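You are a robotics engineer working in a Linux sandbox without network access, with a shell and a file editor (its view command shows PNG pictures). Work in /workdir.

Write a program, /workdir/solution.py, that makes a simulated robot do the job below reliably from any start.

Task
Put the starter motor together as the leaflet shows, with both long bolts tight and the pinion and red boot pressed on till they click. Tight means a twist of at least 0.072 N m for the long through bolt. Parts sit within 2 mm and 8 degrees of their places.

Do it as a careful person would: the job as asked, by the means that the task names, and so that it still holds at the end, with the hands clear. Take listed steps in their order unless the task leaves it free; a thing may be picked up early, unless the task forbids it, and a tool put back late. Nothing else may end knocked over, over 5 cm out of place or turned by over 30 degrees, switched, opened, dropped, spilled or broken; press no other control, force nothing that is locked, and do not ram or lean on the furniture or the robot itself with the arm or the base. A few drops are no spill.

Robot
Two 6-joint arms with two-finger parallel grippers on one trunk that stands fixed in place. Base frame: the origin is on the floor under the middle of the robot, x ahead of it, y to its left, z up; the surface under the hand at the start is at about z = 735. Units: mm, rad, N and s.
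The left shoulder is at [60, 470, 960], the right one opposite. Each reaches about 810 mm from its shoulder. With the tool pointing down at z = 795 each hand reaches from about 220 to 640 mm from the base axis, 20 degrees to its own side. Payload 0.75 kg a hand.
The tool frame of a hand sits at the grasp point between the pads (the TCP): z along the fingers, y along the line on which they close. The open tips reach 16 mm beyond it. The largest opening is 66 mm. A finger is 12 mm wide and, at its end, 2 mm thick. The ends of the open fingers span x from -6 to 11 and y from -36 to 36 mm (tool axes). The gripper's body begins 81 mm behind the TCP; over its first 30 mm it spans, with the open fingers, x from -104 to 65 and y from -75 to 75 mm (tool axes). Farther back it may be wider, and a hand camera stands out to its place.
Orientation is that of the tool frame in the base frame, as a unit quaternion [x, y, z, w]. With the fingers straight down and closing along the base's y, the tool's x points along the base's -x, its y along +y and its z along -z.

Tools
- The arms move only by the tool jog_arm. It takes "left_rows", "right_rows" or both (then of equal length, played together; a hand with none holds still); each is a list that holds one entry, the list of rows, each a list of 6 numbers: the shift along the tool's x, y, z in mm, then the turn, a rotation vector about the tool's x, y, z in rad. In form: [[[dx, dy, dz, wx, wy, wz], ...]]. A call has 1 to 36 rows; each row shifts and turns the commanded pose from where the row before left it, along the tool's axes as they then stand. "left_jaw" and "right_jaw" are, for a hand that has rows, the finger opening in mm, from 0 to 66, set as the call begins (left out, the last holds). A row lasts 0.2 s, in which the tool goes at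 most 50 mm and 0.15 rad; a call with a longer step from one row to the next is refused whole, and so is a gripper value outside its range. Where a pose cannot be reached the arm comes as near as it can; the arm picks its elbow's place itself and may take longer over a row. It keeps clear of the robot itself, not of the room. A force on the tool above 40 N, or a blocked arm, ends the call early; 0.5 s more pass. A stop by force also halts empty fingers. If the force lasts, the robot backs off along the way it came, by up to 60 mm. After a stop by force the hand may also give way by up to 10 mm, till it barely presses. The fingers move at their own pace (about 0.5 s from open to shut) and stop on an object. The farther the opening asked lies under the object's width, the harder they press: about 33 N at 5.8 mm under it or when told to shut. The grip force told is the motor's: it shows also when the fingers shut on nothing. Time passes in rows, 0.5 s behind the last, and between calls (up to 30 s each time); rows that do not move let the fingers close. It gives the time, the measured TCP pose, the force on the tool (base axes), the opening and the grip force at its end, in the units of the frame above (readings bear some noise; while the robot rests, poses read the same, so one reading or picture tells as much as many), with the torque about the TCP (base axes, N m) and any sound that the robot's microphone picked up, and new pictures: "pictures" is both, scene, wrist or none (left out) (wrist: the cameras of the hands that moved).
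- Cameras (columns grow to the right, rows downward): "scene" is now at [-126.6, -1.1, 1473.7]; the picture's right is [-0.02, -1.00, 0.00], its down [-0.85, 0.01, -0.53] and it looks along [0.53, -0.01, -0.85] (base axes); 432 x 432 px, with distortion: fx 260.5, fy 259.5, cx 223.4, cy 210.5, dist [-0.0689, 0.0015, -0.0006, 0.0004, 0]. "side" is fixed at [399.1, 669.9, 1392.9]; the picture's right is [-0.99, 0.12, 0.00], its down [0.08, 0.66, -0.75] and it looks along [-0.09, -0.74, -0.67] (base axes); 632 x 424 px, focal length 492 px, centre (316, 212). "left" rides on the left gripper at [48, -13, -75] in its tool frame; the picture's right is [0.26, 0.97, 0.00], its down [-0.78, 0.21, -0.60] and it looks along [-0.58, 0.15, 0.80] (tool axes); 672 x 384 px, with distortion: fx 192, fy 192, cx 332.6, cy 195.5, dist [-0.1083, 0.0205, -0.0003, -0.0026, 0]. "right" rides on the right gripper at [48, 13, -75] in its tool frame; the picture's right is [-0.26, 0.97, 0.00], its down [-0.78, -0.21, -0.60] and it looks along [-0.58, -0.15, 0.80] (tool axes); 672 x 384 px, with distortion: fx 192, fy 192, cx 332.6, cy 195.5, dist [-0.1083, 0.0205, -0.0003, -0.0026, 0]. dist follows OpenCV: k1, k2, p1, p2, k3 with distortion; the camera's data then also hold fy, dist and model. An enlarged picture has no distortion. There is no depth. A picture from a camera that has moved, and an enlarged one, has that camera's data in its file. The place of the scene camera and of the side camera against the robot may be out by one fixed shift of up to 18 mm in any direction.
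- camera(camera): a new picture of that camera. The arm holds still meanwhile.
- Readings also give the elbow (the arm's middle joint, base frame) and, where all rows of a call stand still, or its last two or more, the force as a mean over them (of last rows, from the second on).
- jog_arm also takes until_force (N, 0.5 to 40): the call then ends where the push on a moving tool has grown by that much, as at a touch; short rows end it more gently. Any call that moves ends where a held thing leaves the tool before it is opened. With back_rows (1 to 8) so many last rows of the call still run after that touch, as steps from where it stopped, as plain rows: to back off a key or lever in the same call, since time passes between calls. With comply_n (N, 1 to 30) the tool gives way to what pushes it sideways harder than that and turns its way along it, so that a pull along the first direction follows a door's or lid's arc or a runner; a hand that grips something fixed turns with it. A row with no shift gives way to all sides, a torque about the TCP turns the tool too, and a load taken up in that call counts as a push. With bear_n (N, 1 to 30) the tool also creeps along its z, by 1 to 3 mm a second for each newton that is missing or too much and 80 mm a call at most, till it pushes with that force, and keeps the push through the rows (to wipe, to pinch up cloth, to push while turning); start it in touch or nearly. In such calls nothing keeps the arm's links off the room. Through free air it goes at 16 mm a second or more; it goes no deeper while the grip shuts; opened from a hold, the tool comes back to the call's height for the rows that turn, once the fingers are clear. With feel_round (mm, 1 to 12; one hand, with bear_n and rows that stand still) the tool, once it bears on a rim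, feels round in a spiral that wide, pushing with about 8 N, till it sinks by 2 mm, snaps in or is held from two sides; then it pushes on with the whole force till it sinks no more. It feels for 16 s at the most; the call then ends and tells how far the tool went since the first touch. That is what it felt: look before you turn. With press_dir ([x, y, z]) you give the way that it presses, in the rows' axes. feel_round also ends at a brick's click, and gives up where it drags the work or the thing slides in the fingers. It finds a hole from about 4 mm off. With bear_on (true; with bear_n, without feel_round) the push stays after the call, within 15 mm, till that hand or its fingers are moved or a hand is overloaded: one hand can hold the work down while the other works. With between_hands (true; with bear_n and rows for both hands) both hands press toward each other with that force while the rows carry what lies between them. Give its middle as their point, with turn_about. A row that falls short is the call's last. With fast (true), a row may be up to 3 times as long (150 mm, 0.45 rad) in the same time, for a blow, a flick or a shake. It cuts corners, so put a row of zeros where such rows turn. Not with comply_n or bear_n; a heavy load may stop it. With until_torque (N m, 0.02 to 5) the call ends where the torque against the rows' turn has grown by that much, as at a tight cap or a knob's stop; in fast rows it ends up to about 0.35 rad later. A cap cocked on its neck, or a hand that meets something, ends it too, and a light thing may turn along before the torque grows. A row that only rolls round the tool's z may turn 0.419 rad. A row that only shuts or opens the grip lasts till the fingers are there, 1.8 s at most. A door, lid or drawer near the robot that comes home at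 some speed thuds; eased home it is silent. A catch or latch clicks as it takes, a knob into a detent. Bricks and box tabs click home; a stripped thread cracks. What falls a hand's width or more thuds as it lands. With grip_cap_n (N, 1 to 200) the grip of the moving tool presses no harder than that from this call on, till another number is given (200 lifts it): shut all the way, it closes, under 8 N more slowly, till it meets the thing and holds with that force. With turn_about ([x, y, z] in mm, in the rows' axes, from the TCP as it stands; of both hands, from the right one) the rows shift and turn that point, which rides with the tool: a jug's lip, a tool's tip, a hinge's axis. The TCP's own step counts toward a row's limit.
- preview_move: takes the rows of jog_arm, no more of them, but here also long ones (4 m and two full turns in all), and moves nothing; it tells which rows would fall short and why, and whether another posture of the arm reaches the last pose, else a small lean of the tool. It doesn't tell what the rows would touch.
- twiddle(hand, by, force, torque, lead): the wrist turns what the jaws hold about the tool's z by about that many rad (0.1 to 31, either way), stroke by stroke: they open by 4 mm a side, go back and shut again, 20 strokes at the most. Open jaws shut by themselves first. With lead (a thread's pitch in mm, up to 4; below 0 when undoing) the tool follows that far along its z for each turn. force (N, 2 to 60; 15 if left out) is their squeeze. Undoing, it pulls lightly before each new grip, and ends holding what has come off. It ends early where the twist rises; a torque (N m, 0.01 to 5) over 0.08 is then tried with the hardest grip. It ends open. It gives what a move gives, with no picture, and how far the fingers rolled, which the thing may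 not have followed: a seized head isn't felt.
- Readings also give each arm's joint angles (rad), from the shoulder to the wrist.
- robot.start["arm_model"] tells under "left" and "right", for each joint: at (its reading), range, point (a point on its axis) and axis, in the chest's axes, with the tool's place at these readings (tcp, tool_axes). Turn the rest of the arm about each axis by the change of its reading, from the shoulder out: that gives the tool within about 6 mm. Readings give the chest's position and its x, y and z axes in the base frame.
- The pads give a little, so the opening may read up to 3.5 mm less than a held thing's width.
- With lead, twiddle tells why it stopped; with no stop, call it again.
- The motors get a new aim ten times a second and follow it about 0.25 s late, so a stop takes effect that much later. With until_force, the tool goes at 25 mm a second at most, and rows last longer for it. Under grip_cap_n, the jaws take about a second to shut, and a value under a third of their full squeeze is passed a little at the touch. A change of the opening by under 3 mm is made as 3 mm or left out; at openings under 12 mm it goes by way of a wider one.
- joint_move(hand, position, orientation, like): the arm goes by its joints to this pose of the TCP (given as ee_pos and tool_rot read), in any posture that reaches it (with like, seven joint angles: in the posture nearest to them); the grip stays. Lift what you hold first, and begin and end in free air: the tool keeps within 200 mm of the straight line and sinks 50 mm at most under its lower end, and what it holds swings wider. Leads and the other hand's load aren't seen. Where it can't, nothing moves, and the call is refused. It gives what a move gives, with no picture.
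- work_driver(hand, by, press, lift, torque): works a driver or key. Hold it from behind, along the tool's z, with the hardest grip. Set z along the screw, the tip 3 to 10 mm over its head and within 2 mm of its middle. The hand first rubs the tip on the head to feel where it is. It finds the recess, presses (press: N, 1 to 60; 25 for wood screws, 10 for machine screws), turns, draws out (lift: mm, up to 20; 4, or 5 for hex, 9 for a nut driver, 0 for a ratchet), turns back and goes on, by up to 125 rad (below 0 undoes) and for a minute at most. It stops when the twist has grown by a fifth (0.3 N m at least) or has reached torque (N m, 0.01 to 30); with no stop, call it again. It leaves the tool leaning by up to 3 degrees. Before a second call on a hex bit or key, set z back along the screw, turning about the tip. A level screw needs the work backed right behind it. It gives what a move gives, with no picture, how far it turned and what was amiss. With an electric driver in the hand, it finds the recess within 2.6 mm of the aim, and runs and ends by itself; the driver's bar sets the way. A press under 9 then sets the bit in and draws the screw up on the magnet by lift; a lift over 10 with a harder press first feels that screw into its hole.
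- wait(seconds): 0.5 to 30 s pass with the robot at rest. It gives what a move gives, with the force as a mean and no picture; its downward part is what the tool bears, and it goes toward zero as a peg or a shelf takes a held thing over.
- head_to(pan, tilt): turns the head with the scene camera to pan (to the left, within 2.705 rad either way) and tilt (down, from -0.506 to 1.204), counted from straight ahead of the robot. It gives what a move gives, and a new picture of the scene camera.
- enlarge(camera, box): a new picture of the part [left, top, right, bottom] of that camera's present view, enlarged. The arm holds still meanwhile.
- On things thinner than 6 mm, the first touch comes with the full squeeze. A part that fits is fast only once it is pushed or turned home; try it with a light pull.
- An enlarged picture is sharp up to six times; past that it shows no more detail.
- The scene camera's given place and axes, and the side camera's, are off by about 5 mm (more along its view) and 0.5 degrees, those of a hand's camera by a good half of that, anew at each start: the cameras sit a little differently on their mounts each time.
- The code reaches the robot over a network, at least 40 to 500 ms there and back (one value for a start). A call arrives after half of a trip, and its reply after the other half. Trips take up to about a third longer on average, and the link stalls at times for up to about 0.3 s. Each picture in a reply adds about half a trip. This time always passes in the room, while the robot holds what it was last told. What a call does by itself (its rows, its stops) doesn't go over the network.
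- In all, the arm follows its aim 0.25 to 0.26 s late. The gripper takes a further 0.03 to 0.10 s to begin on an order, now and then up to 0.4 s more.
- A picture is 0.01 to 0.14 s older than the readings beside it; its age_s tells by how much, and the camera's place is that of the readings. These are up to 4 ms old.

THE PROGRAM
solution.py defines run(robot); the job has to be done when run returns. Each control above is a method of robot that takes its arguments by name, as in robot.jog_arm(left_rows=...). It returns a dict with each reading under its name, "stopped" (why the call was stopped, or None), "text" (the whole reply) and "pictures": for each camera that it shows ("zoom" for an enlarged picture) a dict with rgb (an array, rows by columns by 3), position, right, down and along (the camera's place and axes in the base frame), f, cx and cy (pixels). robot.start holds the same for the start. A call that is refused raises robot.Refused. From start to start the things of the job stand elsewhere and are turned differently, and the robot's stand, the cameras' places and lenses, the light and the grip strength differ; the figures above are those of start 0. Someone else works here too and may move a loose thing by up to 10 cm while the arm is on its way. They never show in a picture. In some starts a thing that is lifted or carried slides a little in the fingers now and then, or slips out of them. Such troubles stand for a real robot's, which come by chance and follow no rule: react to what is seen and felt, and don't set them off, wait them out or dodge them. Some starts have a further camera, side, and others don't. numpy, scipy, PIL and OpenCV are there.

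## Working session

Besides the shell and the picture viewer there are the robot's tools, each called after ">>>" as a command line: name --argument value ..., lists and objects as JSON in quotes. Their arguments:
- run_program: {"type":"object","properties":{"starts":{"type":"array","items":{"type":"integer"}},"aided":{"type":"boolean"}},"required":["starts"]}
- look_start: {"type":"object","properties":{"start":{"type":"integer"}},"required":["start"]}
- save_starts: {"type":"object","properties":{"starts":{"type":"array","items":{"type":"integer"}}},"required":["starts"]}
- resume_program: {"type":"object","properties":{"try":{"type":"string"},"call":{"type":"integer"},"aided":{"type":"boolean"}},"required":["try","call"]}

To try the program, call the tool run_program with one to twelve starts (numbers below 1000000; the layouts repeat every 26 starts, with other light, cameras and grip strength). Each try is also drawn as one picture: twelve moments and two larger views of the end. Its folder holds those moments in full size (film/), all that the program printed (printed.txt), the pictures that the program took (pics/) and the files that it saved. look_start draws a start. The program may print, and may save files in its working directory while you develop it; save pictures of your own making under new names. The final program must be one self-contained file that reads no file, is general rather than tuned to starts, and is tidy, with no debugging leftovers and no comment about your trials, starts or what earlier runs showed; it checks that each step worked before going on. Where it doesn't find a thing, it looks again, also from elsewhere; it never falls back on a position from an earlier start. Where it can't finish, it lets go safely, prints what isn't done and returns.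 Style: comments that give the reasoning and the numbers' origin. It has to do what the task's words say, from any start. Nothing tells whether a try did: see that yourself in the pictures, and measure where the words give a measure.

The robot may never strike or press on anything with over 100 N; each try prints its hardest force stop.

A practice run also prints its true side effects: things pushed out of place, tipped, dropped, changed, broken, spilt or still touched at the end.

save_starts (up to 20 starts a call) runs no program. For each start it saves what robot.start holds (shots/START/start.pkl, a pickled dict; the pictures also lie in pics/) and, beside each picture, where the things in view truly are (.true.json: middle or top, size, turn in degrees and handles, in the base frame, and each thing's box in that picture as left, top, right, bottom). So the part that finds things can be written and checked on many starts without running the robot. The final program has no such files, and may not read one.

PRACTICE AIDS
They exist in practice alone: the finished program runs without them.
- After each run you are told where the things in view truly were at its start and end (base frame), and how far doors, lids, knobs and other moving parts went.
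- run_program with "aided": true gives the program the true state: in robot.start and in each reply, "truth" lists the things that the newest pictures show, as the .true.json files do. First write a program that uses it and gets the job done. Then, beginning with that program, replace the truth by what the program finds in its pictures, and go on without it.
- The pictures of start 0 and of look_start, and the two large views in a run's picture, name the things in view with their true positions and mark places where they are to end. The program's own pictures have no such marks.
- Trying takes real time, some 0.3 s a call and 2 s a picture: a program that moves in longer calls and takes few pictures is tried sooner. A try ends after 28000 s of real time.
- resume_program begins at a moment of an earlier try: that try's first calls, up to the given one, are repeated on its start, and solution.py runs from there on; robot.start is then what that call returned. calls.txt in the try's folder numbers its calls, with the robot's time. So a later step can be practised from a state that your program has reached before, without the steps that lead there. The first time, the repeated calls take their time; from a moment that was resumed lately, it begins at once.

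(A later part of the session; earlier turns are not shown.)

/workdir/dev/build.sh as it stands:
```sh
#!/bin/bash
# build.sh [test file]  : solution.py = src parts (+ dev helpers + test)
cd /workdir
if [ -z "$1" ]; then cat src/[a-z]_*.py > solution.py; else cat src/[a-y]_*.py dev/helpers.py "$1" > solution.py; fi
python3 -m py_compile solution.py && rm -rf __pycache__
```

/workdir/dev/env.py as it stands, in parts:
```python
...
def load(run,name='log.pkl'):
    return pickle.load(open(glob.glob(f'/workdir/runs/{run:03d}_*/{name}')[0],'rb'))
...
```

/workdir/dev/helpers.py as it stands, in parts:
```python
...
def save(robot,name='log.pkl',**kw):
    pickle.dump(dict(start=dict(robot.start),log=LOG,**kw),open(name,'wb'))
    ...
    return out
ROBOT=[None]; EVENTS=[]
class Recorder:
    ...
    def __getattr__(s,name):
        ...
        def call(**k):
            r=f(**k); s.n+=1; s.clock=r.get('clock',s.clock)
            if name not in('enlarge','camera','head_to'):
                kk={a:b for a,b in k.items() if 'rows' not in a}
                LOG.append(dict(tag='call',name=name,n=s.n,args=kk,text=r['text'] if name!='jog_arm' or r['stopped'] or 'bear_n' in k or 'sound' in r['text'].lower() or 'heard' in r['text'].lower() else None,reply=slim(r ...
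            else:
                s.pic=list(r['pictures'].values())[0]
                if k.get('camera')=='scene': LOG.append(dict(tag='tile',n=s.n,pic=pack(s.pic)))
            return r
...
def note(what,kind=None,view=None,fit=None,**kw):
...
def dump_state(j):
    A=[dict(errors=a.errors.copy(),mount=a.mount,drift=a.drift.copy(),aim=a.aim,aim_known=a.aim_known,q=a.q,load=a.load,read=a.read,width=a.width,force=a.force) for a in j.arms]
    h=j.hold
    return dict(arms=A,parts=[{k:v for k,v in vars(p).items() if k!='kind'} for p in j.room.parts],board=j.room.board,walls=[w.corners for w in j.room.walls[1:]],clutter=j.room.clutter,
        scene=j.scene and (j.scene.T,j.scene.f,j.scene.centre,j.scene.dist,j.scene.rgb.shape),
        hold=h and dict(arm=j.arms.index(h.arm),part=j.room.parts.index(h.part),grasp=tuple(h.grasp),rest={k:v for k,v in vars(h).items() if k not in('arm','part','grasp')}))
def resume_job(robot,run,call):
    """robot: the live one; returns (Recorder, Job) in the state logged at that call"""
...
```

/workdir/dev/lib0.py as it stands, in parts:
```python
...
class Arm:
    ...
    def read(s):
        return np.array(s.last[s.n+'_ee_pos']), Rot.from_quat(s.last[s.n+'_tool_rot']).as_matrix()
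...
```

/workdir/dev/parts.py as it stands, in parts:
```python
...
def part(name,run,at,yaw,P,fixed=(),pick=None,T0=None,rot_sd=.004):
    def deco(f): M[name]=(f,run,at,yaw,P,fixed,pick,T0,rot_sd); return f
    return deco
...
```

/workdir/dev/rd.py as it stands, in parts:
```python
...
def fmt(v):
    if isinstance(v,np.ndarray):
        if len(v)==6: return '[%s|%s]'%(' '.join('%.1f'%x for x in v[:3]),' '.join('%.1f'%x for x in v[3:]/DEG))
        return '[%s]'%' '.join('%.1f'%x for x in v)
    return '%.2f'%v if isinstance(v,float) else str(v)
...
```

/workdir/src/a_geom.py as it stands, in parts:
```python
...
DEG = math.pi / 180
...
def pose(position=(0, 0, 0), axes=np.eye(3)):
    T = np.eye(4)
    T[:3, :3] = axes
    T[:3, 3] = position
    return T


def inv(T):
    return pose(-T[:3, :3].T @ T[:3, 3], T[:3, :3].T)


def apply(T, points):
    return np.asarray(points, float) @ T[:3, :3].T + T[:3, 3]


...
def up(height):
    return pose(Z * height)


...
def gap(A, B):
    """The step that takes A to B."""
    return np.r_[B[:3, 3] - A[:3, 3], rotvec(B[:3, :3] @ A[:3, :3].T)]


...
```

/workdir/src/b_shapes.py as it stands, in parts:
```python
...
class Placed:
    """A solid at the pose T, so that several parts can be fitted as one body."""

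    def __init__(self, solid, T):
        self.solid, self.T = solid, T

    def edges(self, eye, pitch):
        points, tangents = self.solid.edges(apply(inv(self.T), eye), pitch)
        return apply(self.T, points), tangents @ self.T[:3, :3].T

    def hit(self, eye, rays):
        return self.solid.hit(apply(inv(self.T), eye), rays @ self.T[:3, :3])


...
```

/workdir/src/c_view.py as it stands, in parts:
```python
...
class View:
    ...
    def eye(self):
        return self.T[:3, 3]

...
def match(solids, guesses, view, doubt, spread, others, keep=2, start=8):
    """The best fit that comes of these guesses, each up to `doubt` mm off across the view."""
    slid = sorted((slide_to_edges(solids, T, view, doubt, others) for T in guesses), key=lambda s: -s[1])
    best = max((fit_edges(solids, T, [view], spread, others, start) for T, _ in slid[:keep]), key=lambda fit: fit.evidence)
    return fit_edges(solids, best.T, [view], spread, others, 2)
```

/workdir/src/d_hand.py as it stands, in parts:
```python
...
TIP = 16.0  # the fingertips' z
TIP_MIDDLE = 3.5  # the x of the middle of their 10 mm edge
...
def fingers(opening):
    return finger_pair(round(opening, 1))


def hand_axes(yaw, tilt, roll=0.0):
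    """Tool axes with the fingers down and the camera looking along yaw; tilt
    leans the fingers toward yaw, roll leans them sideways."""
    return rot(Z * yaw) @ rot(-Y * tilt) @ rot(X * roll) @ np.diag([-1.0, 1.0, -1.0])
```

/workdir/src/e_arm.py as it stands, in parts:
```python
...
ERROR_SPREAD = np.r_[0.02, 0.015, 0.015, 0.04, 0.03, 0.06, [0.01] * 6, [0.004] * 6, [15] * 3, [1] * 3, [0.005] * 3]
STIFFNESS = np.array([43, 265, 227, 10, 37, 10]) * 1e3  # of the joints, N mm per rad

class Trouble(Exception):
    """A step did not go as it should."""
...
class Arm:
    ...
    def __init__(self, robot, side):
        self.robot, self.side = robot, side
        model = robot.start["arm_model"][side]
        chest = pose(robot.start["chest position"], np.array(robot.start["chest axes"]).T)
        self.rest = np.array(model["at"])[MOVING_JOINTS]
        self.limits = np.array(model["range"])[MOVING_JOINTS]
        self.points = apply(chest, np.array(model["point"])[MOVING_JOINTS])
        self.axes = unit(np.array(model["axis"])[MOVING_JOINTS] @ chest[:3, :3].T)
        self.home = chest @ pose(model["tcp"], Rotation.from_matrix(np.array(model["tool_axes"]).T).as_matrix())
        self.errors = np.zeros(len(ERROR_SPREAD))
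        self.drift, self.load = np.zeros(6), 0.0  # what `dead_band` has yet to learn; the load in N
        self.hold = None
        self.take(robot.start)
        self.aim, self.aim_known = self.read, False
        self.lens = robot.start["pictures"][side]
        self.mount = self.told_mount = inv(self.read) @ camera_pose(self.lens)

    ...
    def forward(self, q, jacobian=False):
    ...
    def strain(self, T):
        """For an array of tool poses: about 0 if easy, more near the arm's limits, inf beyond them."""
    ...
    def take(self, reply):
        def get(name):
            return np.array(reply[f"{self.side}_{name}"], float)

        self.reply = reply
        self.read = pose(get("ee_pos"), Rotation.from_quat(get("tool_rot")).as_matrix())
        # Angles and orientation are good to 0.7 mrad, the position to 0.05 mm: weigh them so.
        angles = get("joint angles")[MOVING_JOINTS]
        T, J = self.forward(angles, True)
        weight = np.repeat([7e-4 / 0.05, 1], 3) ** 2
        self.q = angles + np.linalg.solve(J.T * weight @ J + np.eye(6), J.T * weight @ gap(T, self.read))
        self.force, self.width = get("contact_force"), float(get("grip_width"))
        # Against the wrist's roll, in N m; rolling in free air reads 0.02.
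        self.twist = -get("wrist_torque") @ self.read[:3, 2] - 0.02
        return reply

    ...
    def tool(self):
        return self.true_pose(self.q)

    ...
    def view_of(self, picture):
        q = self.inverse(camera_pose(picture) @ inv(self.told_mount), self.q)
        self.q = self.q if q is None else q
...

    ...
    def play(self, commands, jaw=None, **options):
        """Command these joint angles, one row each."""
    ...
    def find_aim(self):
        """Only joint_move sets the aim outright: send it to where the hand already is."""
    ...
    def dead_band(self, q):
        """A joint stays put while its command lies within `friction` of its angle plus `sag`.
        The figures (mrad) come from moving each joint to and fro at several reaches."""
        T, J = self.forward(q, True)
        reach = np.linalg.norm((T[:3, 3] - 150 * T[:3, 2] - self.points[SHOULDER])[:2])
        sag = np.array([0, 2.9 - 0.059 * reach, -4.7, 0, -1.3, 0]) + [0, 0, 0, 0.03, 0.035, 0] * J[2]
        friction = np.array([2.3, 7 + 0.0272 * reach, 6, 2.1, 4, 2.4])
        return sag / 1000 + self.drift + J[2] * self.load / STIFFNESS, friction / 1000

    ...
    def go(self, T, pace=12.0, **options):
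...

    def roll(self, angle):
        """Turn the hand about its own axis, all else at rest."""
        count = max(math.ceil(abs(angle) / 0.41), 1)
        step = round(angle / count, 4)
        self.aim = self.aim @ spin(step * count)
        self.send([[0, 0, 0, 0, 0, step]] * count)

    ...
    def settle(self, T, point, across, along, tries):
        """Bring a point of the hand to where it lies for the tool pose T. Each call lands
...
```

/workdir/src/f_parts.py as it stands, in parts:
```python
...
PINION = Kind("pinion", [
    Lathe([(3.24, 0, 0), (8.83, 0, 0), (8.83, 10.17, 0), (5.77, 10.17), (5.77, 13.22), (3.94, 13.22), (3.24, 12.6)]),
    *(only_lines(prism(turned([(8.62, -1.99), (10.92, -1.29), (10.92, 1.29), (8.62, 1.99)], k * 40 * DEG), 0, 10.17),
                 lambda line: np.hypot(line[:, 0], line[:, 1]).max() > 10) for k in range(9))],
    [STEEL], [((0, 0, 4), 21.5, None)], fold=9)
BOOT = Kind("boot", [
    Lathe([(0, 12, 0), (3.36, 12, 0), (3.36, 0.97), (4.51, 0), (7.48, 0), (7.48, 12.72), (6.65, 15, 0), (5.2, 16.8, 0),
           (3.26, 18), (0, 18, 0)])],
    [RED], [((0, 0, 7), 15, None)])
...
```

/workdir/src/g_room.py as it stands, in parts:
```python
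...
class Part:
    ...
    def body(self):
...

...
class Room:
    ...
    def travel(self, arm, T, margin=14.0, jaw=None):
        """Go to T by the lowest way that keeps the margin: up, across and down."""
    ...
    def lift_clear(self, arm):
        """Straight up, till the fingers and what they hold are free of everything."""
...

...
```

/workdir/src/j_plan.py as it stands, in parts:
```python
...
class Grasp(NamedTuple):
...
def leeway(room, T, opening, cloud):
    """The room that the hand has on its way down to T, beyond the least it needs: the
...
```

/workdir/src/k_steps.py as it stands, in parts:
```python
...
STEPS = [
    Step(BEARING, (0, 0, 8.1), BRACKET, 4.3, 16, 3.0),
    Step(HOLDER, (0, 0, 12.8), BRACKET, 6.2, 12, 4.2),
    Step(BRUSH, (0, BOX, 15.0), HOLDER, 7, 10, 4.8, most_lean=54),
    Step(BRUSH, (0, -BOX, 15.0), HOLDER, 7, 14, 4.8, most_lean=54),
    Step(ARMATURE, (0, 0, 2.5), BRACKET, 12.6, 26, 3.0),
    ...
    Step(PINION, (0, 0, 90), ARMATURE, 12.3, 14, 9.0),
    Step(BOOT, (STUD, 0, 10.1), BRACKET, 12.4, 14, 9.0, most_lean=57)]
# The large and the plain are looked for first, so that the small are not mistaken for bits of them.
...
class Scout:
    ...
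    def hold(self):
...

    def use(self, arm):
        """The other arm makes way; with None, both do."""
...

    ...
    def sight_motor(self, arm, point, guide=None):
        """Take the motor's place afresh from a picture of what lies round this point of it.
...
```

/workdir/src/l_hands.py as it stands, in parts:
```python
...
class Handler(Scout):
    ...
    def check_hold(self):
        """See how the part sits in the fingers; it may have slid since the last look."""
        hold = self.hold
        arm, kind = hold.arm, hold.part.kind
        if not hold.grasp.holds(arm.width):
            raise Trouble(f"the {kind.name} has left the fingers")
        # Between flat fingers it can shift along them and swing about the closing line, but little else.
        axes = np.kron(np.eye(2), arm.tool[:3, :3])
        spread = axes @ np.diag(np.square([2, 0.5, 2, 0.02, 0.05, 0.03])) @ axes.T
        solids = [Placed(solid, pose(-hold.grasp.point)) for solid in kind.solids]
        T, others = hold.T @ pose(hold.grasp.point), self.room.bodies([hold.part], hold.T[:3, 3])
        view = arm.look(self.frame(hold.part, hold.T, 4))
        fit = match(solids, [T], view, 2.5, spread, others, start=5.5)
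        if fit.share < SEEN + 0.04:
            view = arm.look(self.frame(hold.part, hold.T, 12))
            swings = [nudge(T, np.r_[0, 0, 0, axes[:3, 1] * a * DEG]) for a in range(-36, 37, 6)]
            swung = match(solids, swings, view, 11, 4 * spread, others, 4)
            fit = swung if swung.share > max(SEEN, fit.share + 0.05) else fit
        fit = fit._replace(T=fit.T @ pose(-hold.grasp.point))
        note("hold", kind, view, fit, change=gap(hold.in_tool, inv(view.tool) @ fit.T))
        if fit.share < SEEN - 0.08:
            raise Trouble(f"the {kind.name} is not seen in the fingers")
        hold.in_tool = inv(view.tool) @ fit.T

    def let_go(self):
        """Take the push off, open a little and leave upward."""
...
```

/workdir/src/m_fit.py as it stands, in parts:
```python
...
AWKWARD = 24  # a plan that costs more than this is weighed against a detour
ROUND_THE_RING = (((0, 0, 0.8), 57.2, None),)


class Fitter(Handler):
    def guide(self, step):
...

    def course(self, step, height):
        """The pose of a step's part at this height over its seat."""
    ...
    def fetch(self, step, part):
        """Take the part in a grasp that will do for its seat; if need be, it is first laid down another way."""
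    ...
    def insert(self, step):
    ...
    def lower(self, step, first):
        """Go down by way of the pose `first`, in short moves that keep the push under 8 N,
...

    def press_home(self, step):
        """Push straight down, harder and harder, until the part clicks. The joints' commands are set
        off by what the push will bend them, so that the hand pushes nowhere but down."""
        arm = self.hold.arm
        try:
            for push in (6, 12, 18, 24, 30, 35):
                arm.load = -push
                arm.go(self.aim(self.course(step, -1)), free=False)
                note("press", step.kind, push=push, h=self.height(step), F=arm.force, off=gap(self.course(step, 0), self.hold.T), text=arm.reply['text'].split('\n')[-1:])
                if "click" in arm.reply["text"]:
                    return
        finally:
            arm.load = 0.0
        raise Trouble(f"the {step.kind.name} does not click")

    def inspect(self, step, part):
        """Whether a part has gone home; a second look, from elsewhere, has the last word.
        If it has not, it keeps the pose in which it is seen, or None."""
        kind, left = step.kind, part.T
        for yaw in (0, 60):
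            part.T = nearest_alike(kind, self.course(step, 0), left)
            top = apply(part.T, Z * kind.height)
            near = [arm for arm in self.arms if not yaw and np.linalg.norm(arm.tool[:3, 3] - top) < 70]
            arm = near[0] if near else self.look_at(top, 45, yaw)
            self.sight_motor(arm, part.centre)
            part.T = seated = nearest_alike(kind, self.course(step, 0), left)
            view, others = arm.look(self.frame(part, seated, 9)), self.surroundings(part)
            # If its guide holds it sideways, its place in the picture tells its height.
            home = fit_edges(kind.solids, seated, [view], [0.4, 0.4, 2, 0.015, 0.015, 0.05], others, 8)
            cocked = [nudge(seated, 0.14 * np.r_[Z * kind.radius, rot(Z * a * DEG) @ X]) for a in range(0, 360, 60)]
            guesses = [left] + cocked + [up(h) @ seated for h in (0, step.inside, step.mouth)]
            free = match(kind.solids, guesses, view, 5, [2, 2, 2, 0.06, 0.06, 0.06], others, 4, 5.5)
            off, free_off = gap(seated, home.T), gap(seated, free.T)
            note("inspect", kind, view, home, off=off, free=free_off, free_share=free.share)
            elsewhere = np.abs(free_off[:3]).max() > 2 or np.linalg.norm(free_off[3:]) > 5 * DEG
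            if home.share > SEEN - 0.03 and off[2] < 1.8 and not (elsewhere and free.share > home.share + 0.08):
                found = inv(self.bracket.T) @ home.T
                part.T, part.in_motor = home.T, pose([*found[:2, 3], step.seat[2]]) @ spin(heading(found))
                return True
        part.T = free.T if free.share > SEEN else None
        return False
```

```bash
cd /workdir; python3 - <<'E'
import re
def sub(f,a,b):
    s=open(f).read(); assert s.count(a)==1,(f,a,s.count(a)); open(f,'w').write(s.replace(a,b))
sub('src/e_arm.py',"STIFFNESS = np.array([43, 265, 227, 10, 37, 10]) * 1e3  # of the joints, N mm per rad","STIFFNESS = np.array([143, 220, 340, 62, 148, 8]) * 1e3  # of the joints, N mm per rad; from pressing on the bench")
sub('src/e_arm.py',"        self.drift, self.load = np.zeros(6), 0.0  # what `dead_band` has yet to learn; the load in N\n        self.hold = None\n","        self.drift = np.zeros(6)  # what `dead_band` has learned of this arm\n        self.hold, self.clicks = None, 0\n")
sub('src/e_arm.py',"        return sag / 1000 + self.drift + J[2] * self.load / STIFFNESS, friction / 1000","        return sag / 1000 + self.drift, friction / 1000")
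sub('src/e_arm.py',"        self.reply = reply\n","        self.reply = reply\n        self.clicks += \"click\" in reply[\"text\"]\n")
sub('src/e_arm.py','''    def roll(self, angle):''','''    def bear(self, push, rows=3):
        """Press straight down from where the hand is. Each joint's command is set off by what
        the push will bend it, so the hand stays put; friction takes up some 7 N of the push."""
        self.find_aim()
        lever = self.forward(self.q, True)[1][2]
        self.play([self.q + self.dead_band(self.q)[0] - lever * push / STIFFNESS] * rows)

    def roll(self, angle):''')
s=open('src/m_fit.py').read()
a=s.index('    def press_home'); b=s.index('    def inspect')
s=s[:a]+'''    def press_home(self, step, part):
        """Press a part that sits loose on its shaft or stud with the fingertips, harder and harder, until it clicks."""
        opening, level = PRESS_POINTS[step.kind]
        cloud = self.room.cloud([part])
        # The hand leans a little, so that it is the tips' lower corner that bears, 1 mm off the axis.
        leans = [(tilt, pose(Z * level, hand_axes(yaw * DEG, tilt * DEG)) @ pose((-TIP_MIDDLE - 4 * np.sign(tilt), 0, -TIP)))
                 for yaw in range(0, 360, 15) for tilt in range(-37, 40, 5) if abs(tilt) > 2]
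        foot = pose(part.T[:3, 3])
        choices = [(arm.strain(foot @ T) + (tilt / 8) ** 2, arm, T) for tilt, T in leans for arm in self.arms]
        arm, T = next(((arm, T) for cost, arm, T in sorted(choices, key=lambda choice: choice[0])
                       if np.isfinite(cost) and leeway(self.room, up(-2) @ foot @ T, opening, cloud) > 1), (None, None))
        if arm is None:
            raise Trouble(f"there is no way to get at the {step.kind.name}")
        self.use(arm)
        self.room.travel(arm, up(14) @ foot @ T, margin=12, jaw=opening)
        for height in (6, 1.5):
            self.sight_motor(arm, apply(foot, Z * level), self.guide(step))
            foot = pose([*self.course(step, step.mouth)[:2, 3], foot[2, 3]])
            arm.go(up(height) @ foot @ T)
        arm.settle(up(1.5) @ foot @ T, Z * TIP, across=0.6, along=1, tries=8)
        clicks = arm.clicks
        for _ in range(4):
            height = arm.tool[2, 3]
            arm.go(pose([*(foot @ T)[:2, 3], height - 4], T[:3, :3]), free=False)
            note("touch", step.kind, off=gap(foot @ T, arm.tool), F=arm.force)
            if arm.tool[2, 3] > height - 1:
                break
        for push in (14, 20, 26, 30, 34, 37, 40):
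            arm.bear(push, 6)
            note("press", step.kind, push=push, F=arm.force, off=gap(foot @ T, arm.tool), clicks=arm.clicks)
            if arm.clicks > clicks or arm.force[2] > 35:
                break
        arm.bear(0)
        self.room.lift_clear(arm)
        return arm.clicks > clicks

'''+s[b:]
s=s.replace("ROUND_THE_RING = (((0, 0, 0.8), 57.2, None),)\n","ROUND_THE_RING = (((0, 0, 0.8), 57.2, None),)\n# The opening and the height at which the fingertips press: on the gear beside the hub, and on the boot's top.\nPRESS_POINTS = {PINION: (13, 10.2), BOOT: (0, 18)}\n")
open('src/m_fit.py','w').write(s)
sub('dev/helpers.py',"q=a.q,load=a.load,","q=a.q,")
sub('dev/helpers.py',"or 'sound' in r['text'].lower() or 'heard' in r['text'].lower() else None","or odd(r['text']) else None")
sub('dev/helpers.py',"ROBOT=[None];","def odd(t): return [l for l in t.split('\\n') if not l.startswith(('left','right','clock','chest','head','stops so far'))]\nROBOT=[None];")
sub('src/k_steps.py',"14, 9.0, most_lean=57)]","14, 9.0, 8, most_lean=57)]")
E
cat > dev/x1.py <<'E'
def run(robot):
    robot,job=resume_job(robot,'042_start2',724)
    print(robot._r.start['text'])
    try:
        step=STEPS[11]; part=job.hold.part
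        job.let_go(); print('inspect',job.inspect(step,part))
        print('click',job.press_home(step,part)); print('inspect',job.inspect(step,part))
        step=STEPS[12]; part=job.room.parts[13]
        Grasp.holds=lambda s,w: 7<w<s.width+2
        job.fetch(step,part); note('fetched')
        try: job.insert(step)
        except Trouble as t: print(t)
        note('inserted'); job.let_go(); print('inspect',job.inspect(step,part))
        print('click',job.press_home(step,part)); print('inspect',job.inspect(step,part))
        job.use(None)
    except Exception as e: print(traceback.format_exc()[-700:])
    save(robot)
E
dev/build.sh dev/x1.py; python3 - <<'E'
import pickle
d=pickle.load(open('/workdir/runs/042_start2/log.pkl','rb'))
print([(e['n'],e['what']) for e in d['log'] if 'state' in e and 715<e['n']<730]); print(d['start']['text'][:1500])
E
```

```text
[(721, 'settled'), (722, 'lower'), (723, 'lower'), (724, 'lower'), (725, 'press'), (726, 'press'), (727, 'press'), (728, 'press'), (729, 'press')]
clock: 0.0
left_ee_pos: [327.7, 133.8, 1013.9]
left_tool_rot: [0.001, 1.0, 0.005, -0.004]
left_contact_force: [-0.2, -0.6, -1.1]
left_wrist_torque: [0.01, -0.01, -0.02]
left_grip_width: 66.1
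left_grip_force: 0.2
left_joint angles: [0.899, 0.253, 0.0, 1.389, 0.002, 1.511, 0.895]
left_elbow: [143.2, 366.1, 1234.9]
right_ee_pos: [390.8, -148.7, 976.0]
right_tool_rot: [-0.001, 1.0, -0.005, -0.004]
right_contact_force: [-0.2, 0.4, 0.0]
right_wrist_torque: [-0.02, -0.02, 0.02]
right_grip_width: 66.1
right_grip_force: 0.2
right_joint angles: [0.771, 0.38, 0.0, 1.326, 0.0, 1.449, 0.768]
right_elbow: [180.0, -354.0, 1216.0]
chest position: [-0.1, -0.1, 959.9]
chest axes: [[1.0, -0.0002, 0.0], [0.0002, 1.0, 0.0], [0.0, 0.0, 1.0]]
head pan, tilt: [-0.003, 0.742]
```

>>> resume_program --try "042_start2" --call 724

```text
start 2: the program ran to its end; ended at 1203 s after 21 calls; force stops 1, the hardest at 40 N; side effects: st pinion is still touched; picture: runs/044_start2/film.png
truly, at the start (base frame, mm): starter end bracket middle [412.0, 20.0, 756.0], turned -90.0 degrees; ball bearing middle [355.0, 120.0, 756.0], turned -90.0 degrees; brown brush holder middle [355.0, 195.0, 758.0], turned -90.0 degrees; carbon brush middle [554.0, -65.0, 741.0], turned 45.0 degrees; carbon brush middle [314.0, 347.0, 741.0], turned -153.0 degrees; starter armature middle [477.0, 304.0, 795.0], turned 65.0 degrees; red seal ring middle [355.0, 275.0, 754.0], turned -90.0 degrees; black magnet housing middle [437.0, 206.0, 773.0], turned 78.0 degrees; brass shim middle [355.0, -75.0, 754.0], turned -90.0 degrees; starter nose cover middle [365.0, -150.0, 756.0], turned -90.0 degrees; long through bolt middle [485.0, -185.0, 782.0], turned -90.0 degrees; long through bolt middle [485.0, -235.0, 782.0], turned -90.0 degrees; steel pinion middle [458.0, -67.0, 751.0], turned -17.0 degrees; red terminal boot middle [442.0, -120.0, 752.0], turned -167.0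 degrees; green cross screwdriver middle [280.0, -130.0, 760.0], turned -90.0 degrees; starter parts board middle [385.0, 20.0, 765.0], turned -90.0 degrees
truly, at the end (base frame, mm): starter end bracket middle [425.0, 47.0, 756.0], turned -130.0 degrees; ball bearing middle [423.0, 49.0, 756.0], turned -144.0 degrees; brown brush holder middle [423.0, 49.0, 763.0], turned -130.0 degrees; carbon brush middle [414.0, 38.0, 766.0], turned 50.0 degrees; carbon brush middle [432.0, 60.0, 766.0], turned 50.0 degrees; starter armature middle [424.0, 49.0, 798.0], turned -8.0 degrees; red seal ring middle [424.0, 49.0, 757.0], turned -161.0 degrees; black magnet housing middle [423.0, 48.0, 787.0], turned 32.0 degrees; brass shim middle [424.0, 48.0, 813.0], turned -122.0 degrees; starter nose cover middle [424.0, 48.0, 822.0], turned -131.0 degrees; long through bolt middle [445.0, 75.0, 788.0], turned -74.0 degrees; long through bolt middle [401.0, 23.0, 788.0], turned 179.0 degrees; steel pinion middle [424.0, 49.0, 842.0], turned 22.0 degrees; red terminal boot middle [442.0, -120.0, 753.0], turned -167.0 degrees; starter parts board middle [385.0, 20.0, 765.0], turned -90.0 degrees; green cross screwdriver middle [280.0, -130.0, 760.0], turned -90.0 degrees
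clock: 1161.7
left_ee_pos: [333.3, 513.2, 962.6]
left_tool_rot: [0.143, 0.989, -0.018, 0.012]
left_contact_force: [1.4, -0.1, 0.9]
left_wrist_torque: [0.02, 0.02, -0.01]
left_grip_width: 66.1
left_grip_force: 0.0
left_joint angles: [-0.187, -0.22, 0.0, 2.143, 0.045, 1.208, -0.49]
left_elbow: [52.8, 468.7, 1266.0]
right_ee_pos: [421.5, 44.0, 855.1]
right_tool_rot: [-0.42, 0.87, 0.11, 0.233]
right_contact_force: [-1.4, -1.8, 2.7]
right_wrist_torque: [0.14, -0.08, 0.01]
right_grip_width: 20.6
right_grip_force: 32.9
right_joint angles: [0.97, 0.759, 0.0, 1.182, -0.065, 0.684, 0.11]
right_elbow: [201.0, -263.9, 1136.9]
right joints allow a turn about the tool's z of: [2.967, -3.142]
chest position: [-0.1, -0.1, 959.9]
chest axes: [[1.0, 0.0, 0.0], [0.0, 1.0, 0.0], [0.0, 0.0, 1.0]]
head pan, tilt: [0.0, 0.899]
inspect True
~~~~~^^^^^^^^^
  File "solution.py", line 769, in bear
    self.play([self.q + self.dead_band(self.q)[0] - lever * push / STIFFNESS] * rows)
    ~~~~~~~~~^^^^^^^^^^^^^^^^^^^^^^^^^^^^^^^^^^^^^^^^^^^^^^^^^^^^^^^^^^^^^^^^^^^^^^^^
  File "solution.py", line 699, in play
    self.send(rows[first:first + 36], **options)
    ~~~~~~~~~^^^^^^^^^^^^^^^^^^^^^^^^^^^^^^^^^^^
  File "solution.py", line 705, in send
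    raise Trouble(f"the {self.side} arm stopped: {self.reply['stopped'] or 'out of reach'}")
<run_path>.Trouble: the left arm stopped: stopped in row 3 (left hand): the force on the tool passed its limit at 40 N (the readings are from after the stop); the commanded pose is now the measured one
```

```bash
cd /workdir; sed -i "s/\[l for l in e\['text'\].split('\\\\n') if not l.startswith(('left_','right_','clock','chest','head'))\]/[l[:110] for l in e['text'].split('\\\\n') if not l.startswith(('left','right','clock','chest','head','stops so'))]/" dev/rd.py; python3 dev/rd.py 44 2 | cut -c1-200
```

```text
730 1170s motor brack [-0.1 0.4 -0.3|0.0 -0.0 0.1] 0.55
731 1170s inspect pinio [-0.1 0.0 0.7|-0.1 -0.1 -0.0] free=[-0.1 0.0 0.7|-0.1 -0.1 -0.0] free_share=0.56 0.56
734 1183s motor brack [0.4 0.7 0.2|0.2 0.1 0.1] 0.56
734 1183s refit armat [0.0 0.0 0.0|-0.1 0.0 0.0] 0.55
736 1186s motor brack [0.2 -0.3 -0.0|-0.0 -0.0 -0.0] 0.56
736 1186s refit armat [0.0 0.0 0.0|-0.1 0.0 0.0] 0.52
739 1192s touch pinio [0.8 -0.4 0.3|-0.5 -0.4 -0.1] F=[-0.8 1.4 3.5]
740 1194s press pinio push=14 F=[2.5 -4.7 15.8] [0.7 -0.0 0.0|-0.5 -0.4 -0.1] clicks=0
741 1196s press pinio push=20 F=[2.0 -3.7 20.4] [0.4 0.6 -0.2|-0.5 -0.3 -0.1] clicks=0
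742 jog_arm {} ['heard: snap']
742 1198s press pinio push=26 F=[3.8 -5.4 26.5] [0.2 1.1 -1.2|-0.6 -0.5 -0.1] clicks=0
743 1200s press pinio push=30 F=[2.4 -3.0 28.3] [0.1 1.1 -1.2|-0.8 -0.6 -0.1] clicks=0
744 1202s press pinio push=34 F=[0.8 -2.1 32.7] [0.0 1.1 -1.3|-0.7 -0.6 -0.2] clicks=0
745 jog_arm {} ['stopped in row 3 (left hand): the force on the tool passed its limit at 40 N (the readings are from after the ']
```

```bash
cd /workdir; python3 - <<'E'
import pickle
d=pickle.load(open('/workdir/runs/044_start2/log.pkl','rb'))
print([ {k:v for k,v in e['reply'].items() if not k.startswith(('left','right'))} for e in d['log'] if e['tag']=='call' and e['n']==742])
def sub(f,a,b):
    s=open(f).read(); assert s.count(a)==1,(f,a,s.count(a)); open(f,'w').write(s.replace(a,b))
sub('src/e_arm.py',"        self.clicks += \"click\" in reply[\"text\"]\n","        heard = reply[\"text\"].partition(\"heard:\")[2].split(\"\\n\")[0]\n        self.clicks += \"snap\" in heard or \"click\" in heard\n")
sub('src/m_fit.py',"(14, 20, 26, 30, 34, 37, 40)","(14, 20, 25, 29, 32, 34, 36, 38)")
E
dev/build.sh dev/x1.py; sed -i '/print(robot._r.start/d' solution.py dev/x1.py
```

```text
[{'stopped': None, 'clock': 1197.9, 'chest position': [-0.4, -0.2, 959.9], 'chest axes': [[1.0, 0.0, 0.0003], [0.0, 1.0, 0.0001], [-0.0003, -0.0001, 1.0]], 'head pan, tilt': [0.0, 0.899], 'heard': 'snap'}]
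```

>>> resume_program --try "042_start2" --call 724

```text
start 2: the program ran to its end; ended at 1252 s after 40 calls; force stops 0; side effects: st boot is still touched; picture: runs/045_start2/film.png
truly, at the start (base frame, mm): starter end bracket middle [412.0, 20.0, 756.0], turned -90.0 degrees; ball bearing middle [355.0, 120.0, 756.0], turned -90.0 degrees; brown brush holder middle [355.0, 195.0, 758.0], turned -90.0 degrees; carbon brush middle [554.0, -65.0, 741.0], turned 45.0 degrees; carbon brush middle [314.0, 347.0, 741.0], turned -153.0 degrees; starter armature middle [477.0, 304.0, 795.0], turned 65.0 degrees; red seal ring middle [355.0, 275.0, 754.0], turned -90.0 degrees; black magnet housing middle [437.0, 206.0, 773.0], turned 78.0 degrees; brass shim middle [355.0, -75.0, 754.0], turned -90.0 degrees; starter nose cover middle [365.0, -150.0, 756.0], turned -90.0 degrees; long through bolt middle [485.0, -185.0, 782.0], turned -90.0 degrees; long through bolt middle [485.0, -235.0, 782.0], turned -90.0 degrees; steel pinion middle [458.0, -67.0, 751.0], turned -17.0 degrees; red terminal boot middle [442.0, -120.0, 752.0], turned -167.0 degrees; green cross screwdriver middle [280.0, -130.0, 760.0], turned -90.0 degrees; starter parts board middle [385.0, 20.0, 765.0], turned -90.0 degrees
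truly, at the end (base frame, mm): starter end bracket middle [425.0, 47.0, 756.0], turned -130.0 degrees; starter armature middle [423.0, 48.0, 798.0], turned -8.0 degrees; red seal ring middle [424.0, 49.0, 757.0], turned -161.0 degrees; black magnet housing middle [423.0, 48.0, 787.0], turned 32.0 degrees; starter nose cover middle [424.0, 48.0, 822.0], turned -131.0 degrees; long through bolt middle [445.0, 75.0, 788.0], turned -74.0 degrees; long through bolt middle [401.0, 23.0, 788.0], turned 179.0 degrees; steel pinion middle [423.0, 48.0, 842.0], turned 22.0 degrees; red terminal boot middle [442.0, -121.0, 772.0], turned -166.0 degrees; starter parts board middle [385.0, 20.0, 765.0], turned -90.0 degrees; green cross screwdriver middle [280.0, -130.0, 760.0], turned -90.0 degrees; starter leaflet middle [690.0, 75.0, 868.0], turned -95.0 degrees; orange work shirt middle [589.0, 545.0, 781.0], its own corners (two of the hem, then the upper outer ends) [[549.0, 585.0, 737.0], [483.0, 510.0, 737.0], [605.0, 485.0, 736.0], [513.0, 651.0, 736.0]], the middle of its top edge [590.0, 547.0, 737.0], 12% lying open; yellow patch lead middle [514.0, -465.0, 737.0]
inspect True
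click True
inspect True
Traceback (most recent call last):
  File "solution.py", line 2360, in run
    job.fetch(step,part); note('fetched')
    ~~~~~~~~~^^^^^^^^^^^
  File "solution.py", line 1925, in fetch
    self.pick(part, detour, step.squeeze)
    ~~~~~~~~~^^^^^^^^^^^^^^^^^^^^^^^^^^^^
  File "solution.py", line 1832, in pick
    self.check_hold()
    ~~~~~~~~~~~~~~~^^
  File "solution.py", line 1855, in check_hold
    raise Trouble(f"the {kind.name} is not seen in the fingers")
<run_path>.Trouble: the boot is not seen in the fingers
```

```bash
cd /workdir; python3 dev/rd.py 45 2 739-900 | cut -c1-200
```

```text
739 1193s touch pinio [0.9 0.5 0.4|-0.3 -0.2 0.0] F=[-1.8 1.3 3.1]
740 1195s touch pinio [1.0 -0.1 0.4|-0.4 -0.1 0.1] F=[-1.1 1.4 1.2]
741 1196s press pinio push=14 F=[3.8 -4.7 15.0] [0.8 0.4 0.0|-0.4 -0.3 0.1] clicks=0
742 1198s press pinio push=20 F=[5.2 -5.1 19.2] [0.7 0.7 -0.1|-0.5 -0.2 0.0] clicks=0
743 1200s press pinio push=25 F=[3.4 -2.8 23.3] [0.4 0.6 -0.2|-0.6 -0.3 0.0] clicks=0
744 jog_arm {} ['heard: snap']
744 1202s press pinio push=29 F=[3.8 -5.3 29.0] [0.4 0.5 -1.1|-0.7 -0.3 0.0] clicks=1
747 1205s motor brack [0.1 0.1 -0.5|-0.2 -0.1 0.1] 0.56
748 1205s inspect pinio [-0.2 0.1 -0.1|-0.4 -0.4 -0.3] free=[-0.2 0.1 -0.1|-0.4 -0.4 -0.3] free_share=0.56 0.56
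751 1217s locate boot 0.55
751 1217s detour boot cost=33.52 arm=right lean=90
753 1237s pregrasp boot 0.57
759 1246s grasp boot [0.2 0.2 -0.1]
761 1249s shut boot width=11.90
764 1251s hold boot [1.6 -0.9 0.5|0.0 0.1 -1.7] 0.27
```

```bash
cd /workdir; rm -f /tmp/a.png; python3 dev/rd.py 45 2 750-900 pregrasp,hold >/dev/null; ls runs/045_start2/pics | tail -3
```

```text
820_zoom.png
821_zoom.json
821_zoom.png
```

View /tmp/a.png

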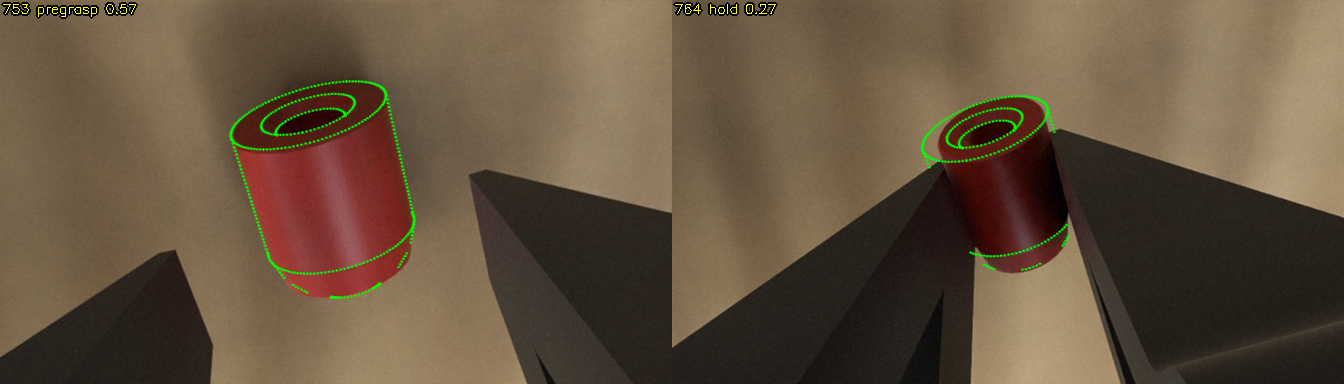

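```bash
cd /workdir; python3 - <<'E'
def sub(f,a,b):
    s=open(f).read(); assert s.count(a)==1,(f,a,s.count(a)); open(f,'w').write(s.replace(a,b))
sub('src/e_arm.py',"        heard = reply[\"text\"].partition(\"heard:\")[2].split(\"\\n\")[0]\n        self.clicks += \"snap\" in heard or \"click\" in heard\n","        self.clicks += any(sound in str(reply.get(\"heard\")) for sound in (\"snap\", \"click\"))\n")
sub('src/b_shapes.py','''    """A solid at the pose T, so that several parts can be fitted as one body."""

    def __init__(self, solid, T):
        self.solid, self.T = solid, T

    def edges(self, eye, pitch):
        points, tangents = self.solid.edges(apply(inv(self.T), eye), pitch)
        return apply(self.T, points), tangents @ self.T[:3, :3].T

    def hit(self, eye, rays):
        return self.solid.hit(apply(inv(self.T), eye), rays @ self.T[:3, :3])
''','''    """A solid at the pose T, so that several parts can be fitted as one body. T may also squash it."""

    def __init__(self, solid, T):
        self.solid, self.T, self.back = solid, T, np.linalg.inv(T)

    def edges(self, eye, pitch):
        points, tangents = self.solid.edges(apply(self.back, eye), pitch)
        return apply(self.T, points), tangents @ self.T[:3, :3].T

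    def hit(self, eye, rays):
        return self.solid.hit(apply(self.back, eye), rays @ self.back[:3, :3].T)
''')
E
cat > /tmp/q.py <<'E'
exec(open('/workdir/dev/rd.py').read().split("if __name__")[0])
d=pickle.load(open('/workdir/runs/045_start2/log.pkl','rb'))
e=[e for e in d['log'] if e.get('what')=='hold'][-1]; v=view_of(e); v.near=[(fingers(11.9),e['tool'])]
T=e['tool']@inv(e['tool'])@e['held'][1]; R=(inv(e['tool'])@T)[:3,:3]; y=R[1]; x=np.cross(y,Z)
for sy in (.78,.82,.86,.9):
  for sx in (1,1.05,1.1):
    for sz in (1,1.05):
      S=np.eye(3)+(sy-1)*np.outer(y,y)+(sx-1)*np.outer(x,x)+(sz-1)*np.outer(Z,Z)
      sol=[Placed(s,pose(axes=S)@up(-7)) for s in BOOT.solids]
      f=match(sol,[T@up(7)],v,2.5,[2,2,2,.03,.03,.03],[],start=5.5)
      print(sy,sx,sz,'%.2f'%f.share,fmt(gap(inv(e['tool'])@T@up(7),inv(e['tool'])@f.T)))
E
python3 /tmp/q.py
```

```text
0.78 1 1 0.52 [2.6 0.0 -1.8|-3.0 -0.4 0.3]
0.78 1 1.05 0.47 [1.8 -0.1 -0.8|-2.7 0.0 -0.1]
0.78 1.05 1 0.50 [2.3 -0.1 -1.1|-1.9 -1.3 0.4]
0.78 1.05 1.05 0.47 [2.7 0.3 -2.9|2.6 -1.8 -1.0]
0.78 1.1 1 0.49 [2.8 0.2 -2.6|2.0 -2.7 -0.5]
0.78 1.1 1.05 0.49 [3.7 0.6 -5.7|3.0 -1.9 -0.6]
0.82 1 1 0.59 [2.1 -0.1 -0.7|-0.3 -0.4 -0.2]
0.82 1 1.05 0.56 [0.8 -0.5 1.6|-4.1 0.5 0.5]
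0.82 1.05 1 0.59 [1.8 -0.2 -0.1|0.5 -1.2 -0.2]
0.82 1.05 1.05 0.54 [0.5 -0.6 2.2|-3.9 -0.5 0.8]
0.82 1.1 1 0.57 [1.5 -0.3 0.5|0.7 -2.1 -0.2]
0.82 1.1 1.05 0.52 [0.2 -0.7 2.8|-2.6 -1.3 0.6]
0.86 1 1 0.49 [1.8 -0.1 0.1|1.6 -0.5 -1.0]
0.86 1 1.05 0.59 [0.3 -0.6 2.7|-1.0 0.5 -0.1]
0.86 1.05 1 0.54 [1.3 -0.3 0.9|1.9 -1.3 -0.7]
0.86 1.05 1.05 0.60 [0.0 -0.7 3.3|-0.6 -0.4 -0.1]
0.86 1.1 1 0.56 [1.0 -0.4 1.7|2.3 -2.0 -0.6]
0.86 1.1 1.05 0.59 [-0.3 -0.8 4.0|-0.4 -1.2 -0.0]
0.9 1 1 0.39 [1.8 0.1 -0.1|0.0 -0.3 -0.3]
0.9 1 1.05 0.47 [0.2 -0.6 3.1|0.6 0.3 -0.9]
0.9 1.05 1 0.42 [1.4 -0.0 0.9|0.1 -1.3 -0.6]
0.9 1.05 1.05 0.51 [-0.3 -0.7 4.1|1.2 -0.5 -0.8]
0.9 1.1 1 0.43 [0.8 -0.3 2.2|1.1 -2.0 -0.9]
0.9 1.1 1.05 0.54 [-0.8 -0.9 5.1|1.7 -1.2 -0.5]
```

```bash
cd /workdir; python3 - <<'E'
def sub(f,a,b):
    s=open(f).read(); assert s.count(a)==1,(f,a,s.count(a)); open(f,'w').write(s.replace(a,b))
sub('src/l_hands.py','''        solids = [Placed(solid, pose(-hold.grasp.point)) for solid in kind.solids]
''','''        # The rubber boot flattens between them, to 0.5 mm more than they read.
        flattened = (1 - (arm.width + 0.5) / hold.grasp.width) * (kind is BOOT)
        shape = pose(axes=np.eye(3) - flattened * np.outer(hold.in_tool[1, :3], hold.in_tool[1, :3]))
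        solids = [Placed(solid, shape @ pose(-hold.grasp.point)) for solid in kind.solids]
''')
sub('src/k_steps.py',"14, 9.0, 8, most_lean=57)]","14, 9.0, 5, most_lean=57)]")
E
sed -i '/Grasp.holds=/d' dev/x1.py; dev/build.sh dev/x1.py
```

```text
(no output)
```

>>> resume_program --try "042_start2" --call 724

```text
start 2: the program ran to its end; ended at 1407 s after 110 calls; force stops 0; side effects: none; picture: runs/046_start2/film.png
truly, at the start (base frame, mm): starter end bracket middle [412.0, 20.0, 756.0], turned -90.0 degrees; ball bearing middle [355.0, 120.0, 756.0], turned -90.0 degrees; brown brush holder middle [355.0, 195.0, 758.0], turned -90.0 degrees; carbon brush middle [554.0, -65.0, 741.0], turned 45.0 degrees; carbon brush middle [314.0, 347.0, 741.0], turned -153.0 degrees; starter armature middle [477.0, 304.0, 795.0], turned 65.0 degrees; red seal ring middle [355.0, 275.0, 754.0], turned -90.0 degrees; black magnet housing middle [437.0, 206.0, 773.0], turned 78.0 degrees; brass shim middle [355.0, -75.0, 754.0], turned -90.0 degrees; starter nose cover middle [365.0, -150.0, 756.0], turned -90.0 degrees; long through bolt middle [485.0, -185.0, 782.0], turned -90.0 degrees; long through bolt middle [485.0, -235.0, 782.0], turned -90.0 degrees; steel pinion middle [458.0, -67.0, 751.0], turned -17.0 degrees; red terminal boot middle [442.0, -120.0, 752.0], turned -167.0 degrees; green cross screwdriver middle [280.0, -130.0, 760.0], turned -90.0 degrees; starter parts board middle [385.0, 20.0, 765.0], turned -90.0 degrees
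truly, at the end (base frame, mm): starter end bracket middle [429.0, 41.0, 756.0], turned -123.0 degrees; red seal ring middle [427.0, 43.0, 757.0], turned -154.0 degrees; black magnet housing middle [427.0, 42.0, 787.0], turned 40.0 degrees; starter nose cover middle [427.0, 42.0, 822.0], turned -123.0 degrees; long through bolt middle [445.0, 71.0, 788.0], turned -66.0 degrees; long through bolt middle [408.0, 14.0, 788.0], turned -174.0 degrees; steel pinion middle [427.0, 42.0, 842.0], turned 29.0 degrees; red terminal boot middle [393.0, 64.0, 765.0], turned 176.0 degrees; yellow patch lead middle [514.0, -465.0, 737.0]; red patch lead middle [514.0, -595.0, 737.0]; orange work shirt middle [589.0, 545.0, 781.0], its own corners (two of the hem, then the upper outer ends) [[549.0, 585.0, 737.0], [483.0, 510.0, 737.0], [605.0, 485.0, 736.0], [513.0, 651.0, 736.0]], the middle of its top edge [590.0, 547.0, 737.0], 12% lying open; yellow plug middle [609.0, -501.0, 741.0], turned -90.0 degrees; red plug middle [609.0, -559.0, 741.0], turned -90.0 degrees; yellow plug middle [609.0, -429.0, 741.0], turned -90.0 degrees; red plug middle [609.0, -631.0, 741.0], turned -90.0 degrees; green cross screwdriver middle [280.0, -130.0, 760.0], turned -90.0 degrees
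inspect True
click True
inspect True
inspect True
click True
inspect True
```

```bash
cd /workdir; rm -f /tmp/a.png; python3 dev/rd.py 46 2 750-900 hold,inspect | cut -c1-200
```

```text
751 1211s motor brack [0.2 -0.0 -0.6|-0.2 -0.1 0.1] 0.56
752 1211s inspect pinio [-0.3 -0.0 -0.1|-0.4 -0.2 -0.4] free=[-0.3 -0.0 -0.0|-0.4 -0.2 -0.4] free_share=0.57 0.57
755 1223s locate boot 0.54
755 1223s detour boot cost=33.60 arm=right lean=90
757 1243s pregrasp boot 0.56
762 1252s grasp boot [-0.4 -0.8 0.1]
764 1255s shut boot width=12.20
766 1257s hold boot [1.9 -0.1 -0.3|1.0 -0.1 -0.3] 0.54
768 1264s hold boot [0.0 -0.0 -0.0|1.2 0.0 -0.1] 0.56
778 1281s locate boot 0.55
778 1281s plan boot cost=31.47 arm=right lean=57
780 1300s pregrasp boot 0.62
783 1305s grasp boot [-0.6 -0.4 -0.2]
785 1308s shut boot width=12.20
787 1310s hold boot [0.5 -0.2 -1.2|-0.4 0.3 -0.9] 0.52
787 1310s fetched  
790 1320s hold boot [0.0 -0.0 -0.1|-2.1 -0.4 -1.7] 0.55
791 1320s motor brack [-0.3 -0.8 0.4|-0.1 -0.1 -0.1] 0.49
794 1326s hold boot [-0.1 -0.1 0.1|-0.0 0.1 -0.3] 0.55
795 1326s motor brack [-0.1 -0.2 0.0|0.0 0.0 0.1] 0.43
800 1336s settled boot [-0.4 -0.7 -0.4]
   lower 10.0(-0.2,-0.4) 6.9(0.1,-0.1) 4.1(0.3,-0.8) 1.0(-0.2,-0.4) 0.8(0.4,-0.1)
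805 1343s inserted  
811 1351s motor brack [4.8 -7.1 -0.7|-0.6 -0.2 6.9] 0.47
812 1351s inspect boot [-1.2 0.4 2.6|0.6 -1.5 0.1] free=[-1.4 0.4 2.8|0.3 -1.7 -0.2] free_share=0.60 0.59
815 1368s motor brack [-1.4 0.9 0.5|0.9 0.5 1.2] 0.58
816 1368s inspect boot [-0.0 0.3 1.6|0.2 0.9 -0.6] free=[-0.4 0.4 2.0|0.3 0.8 3.6] free_share=0.52 0.53
818 1375s motor brack [-0.1 -0.2 0.0|-0.2 0.0 -0.3] 0.56
820 1378s motor brack [0.0 -0.0 0.1|0.1 -0.1 -0.0] 0.54
826 1388s touch boot [1.5 -0.5 0.5|-0.4 -0.1 -0.2] F=[-1.1 2.2 5.1]
827 1390s press boot push=14 F=[0.8 -1.2 11.7] [0.6 0.7 0.1|-0.1 0.1 0.0] clicks=1
828 jog_arm {} ['heard: snap']
828 1392s press boot push=20 F=[1.9 -3.2 15.6] [0.6 0.7 -0.6|-0.1 -0.0 0.2] clicks=2
832 1400s motor brack [-0.3 0.4 -0.3|0.2 0.2 0.1] 0.58
833 1400s inspect boot [0.4 0.2 0.3|-0.6 -1.1 -0.2] free=[0.4 0.1 0.3|-0.6 -1.2 -0.1] free_share=0.56 0.55
```

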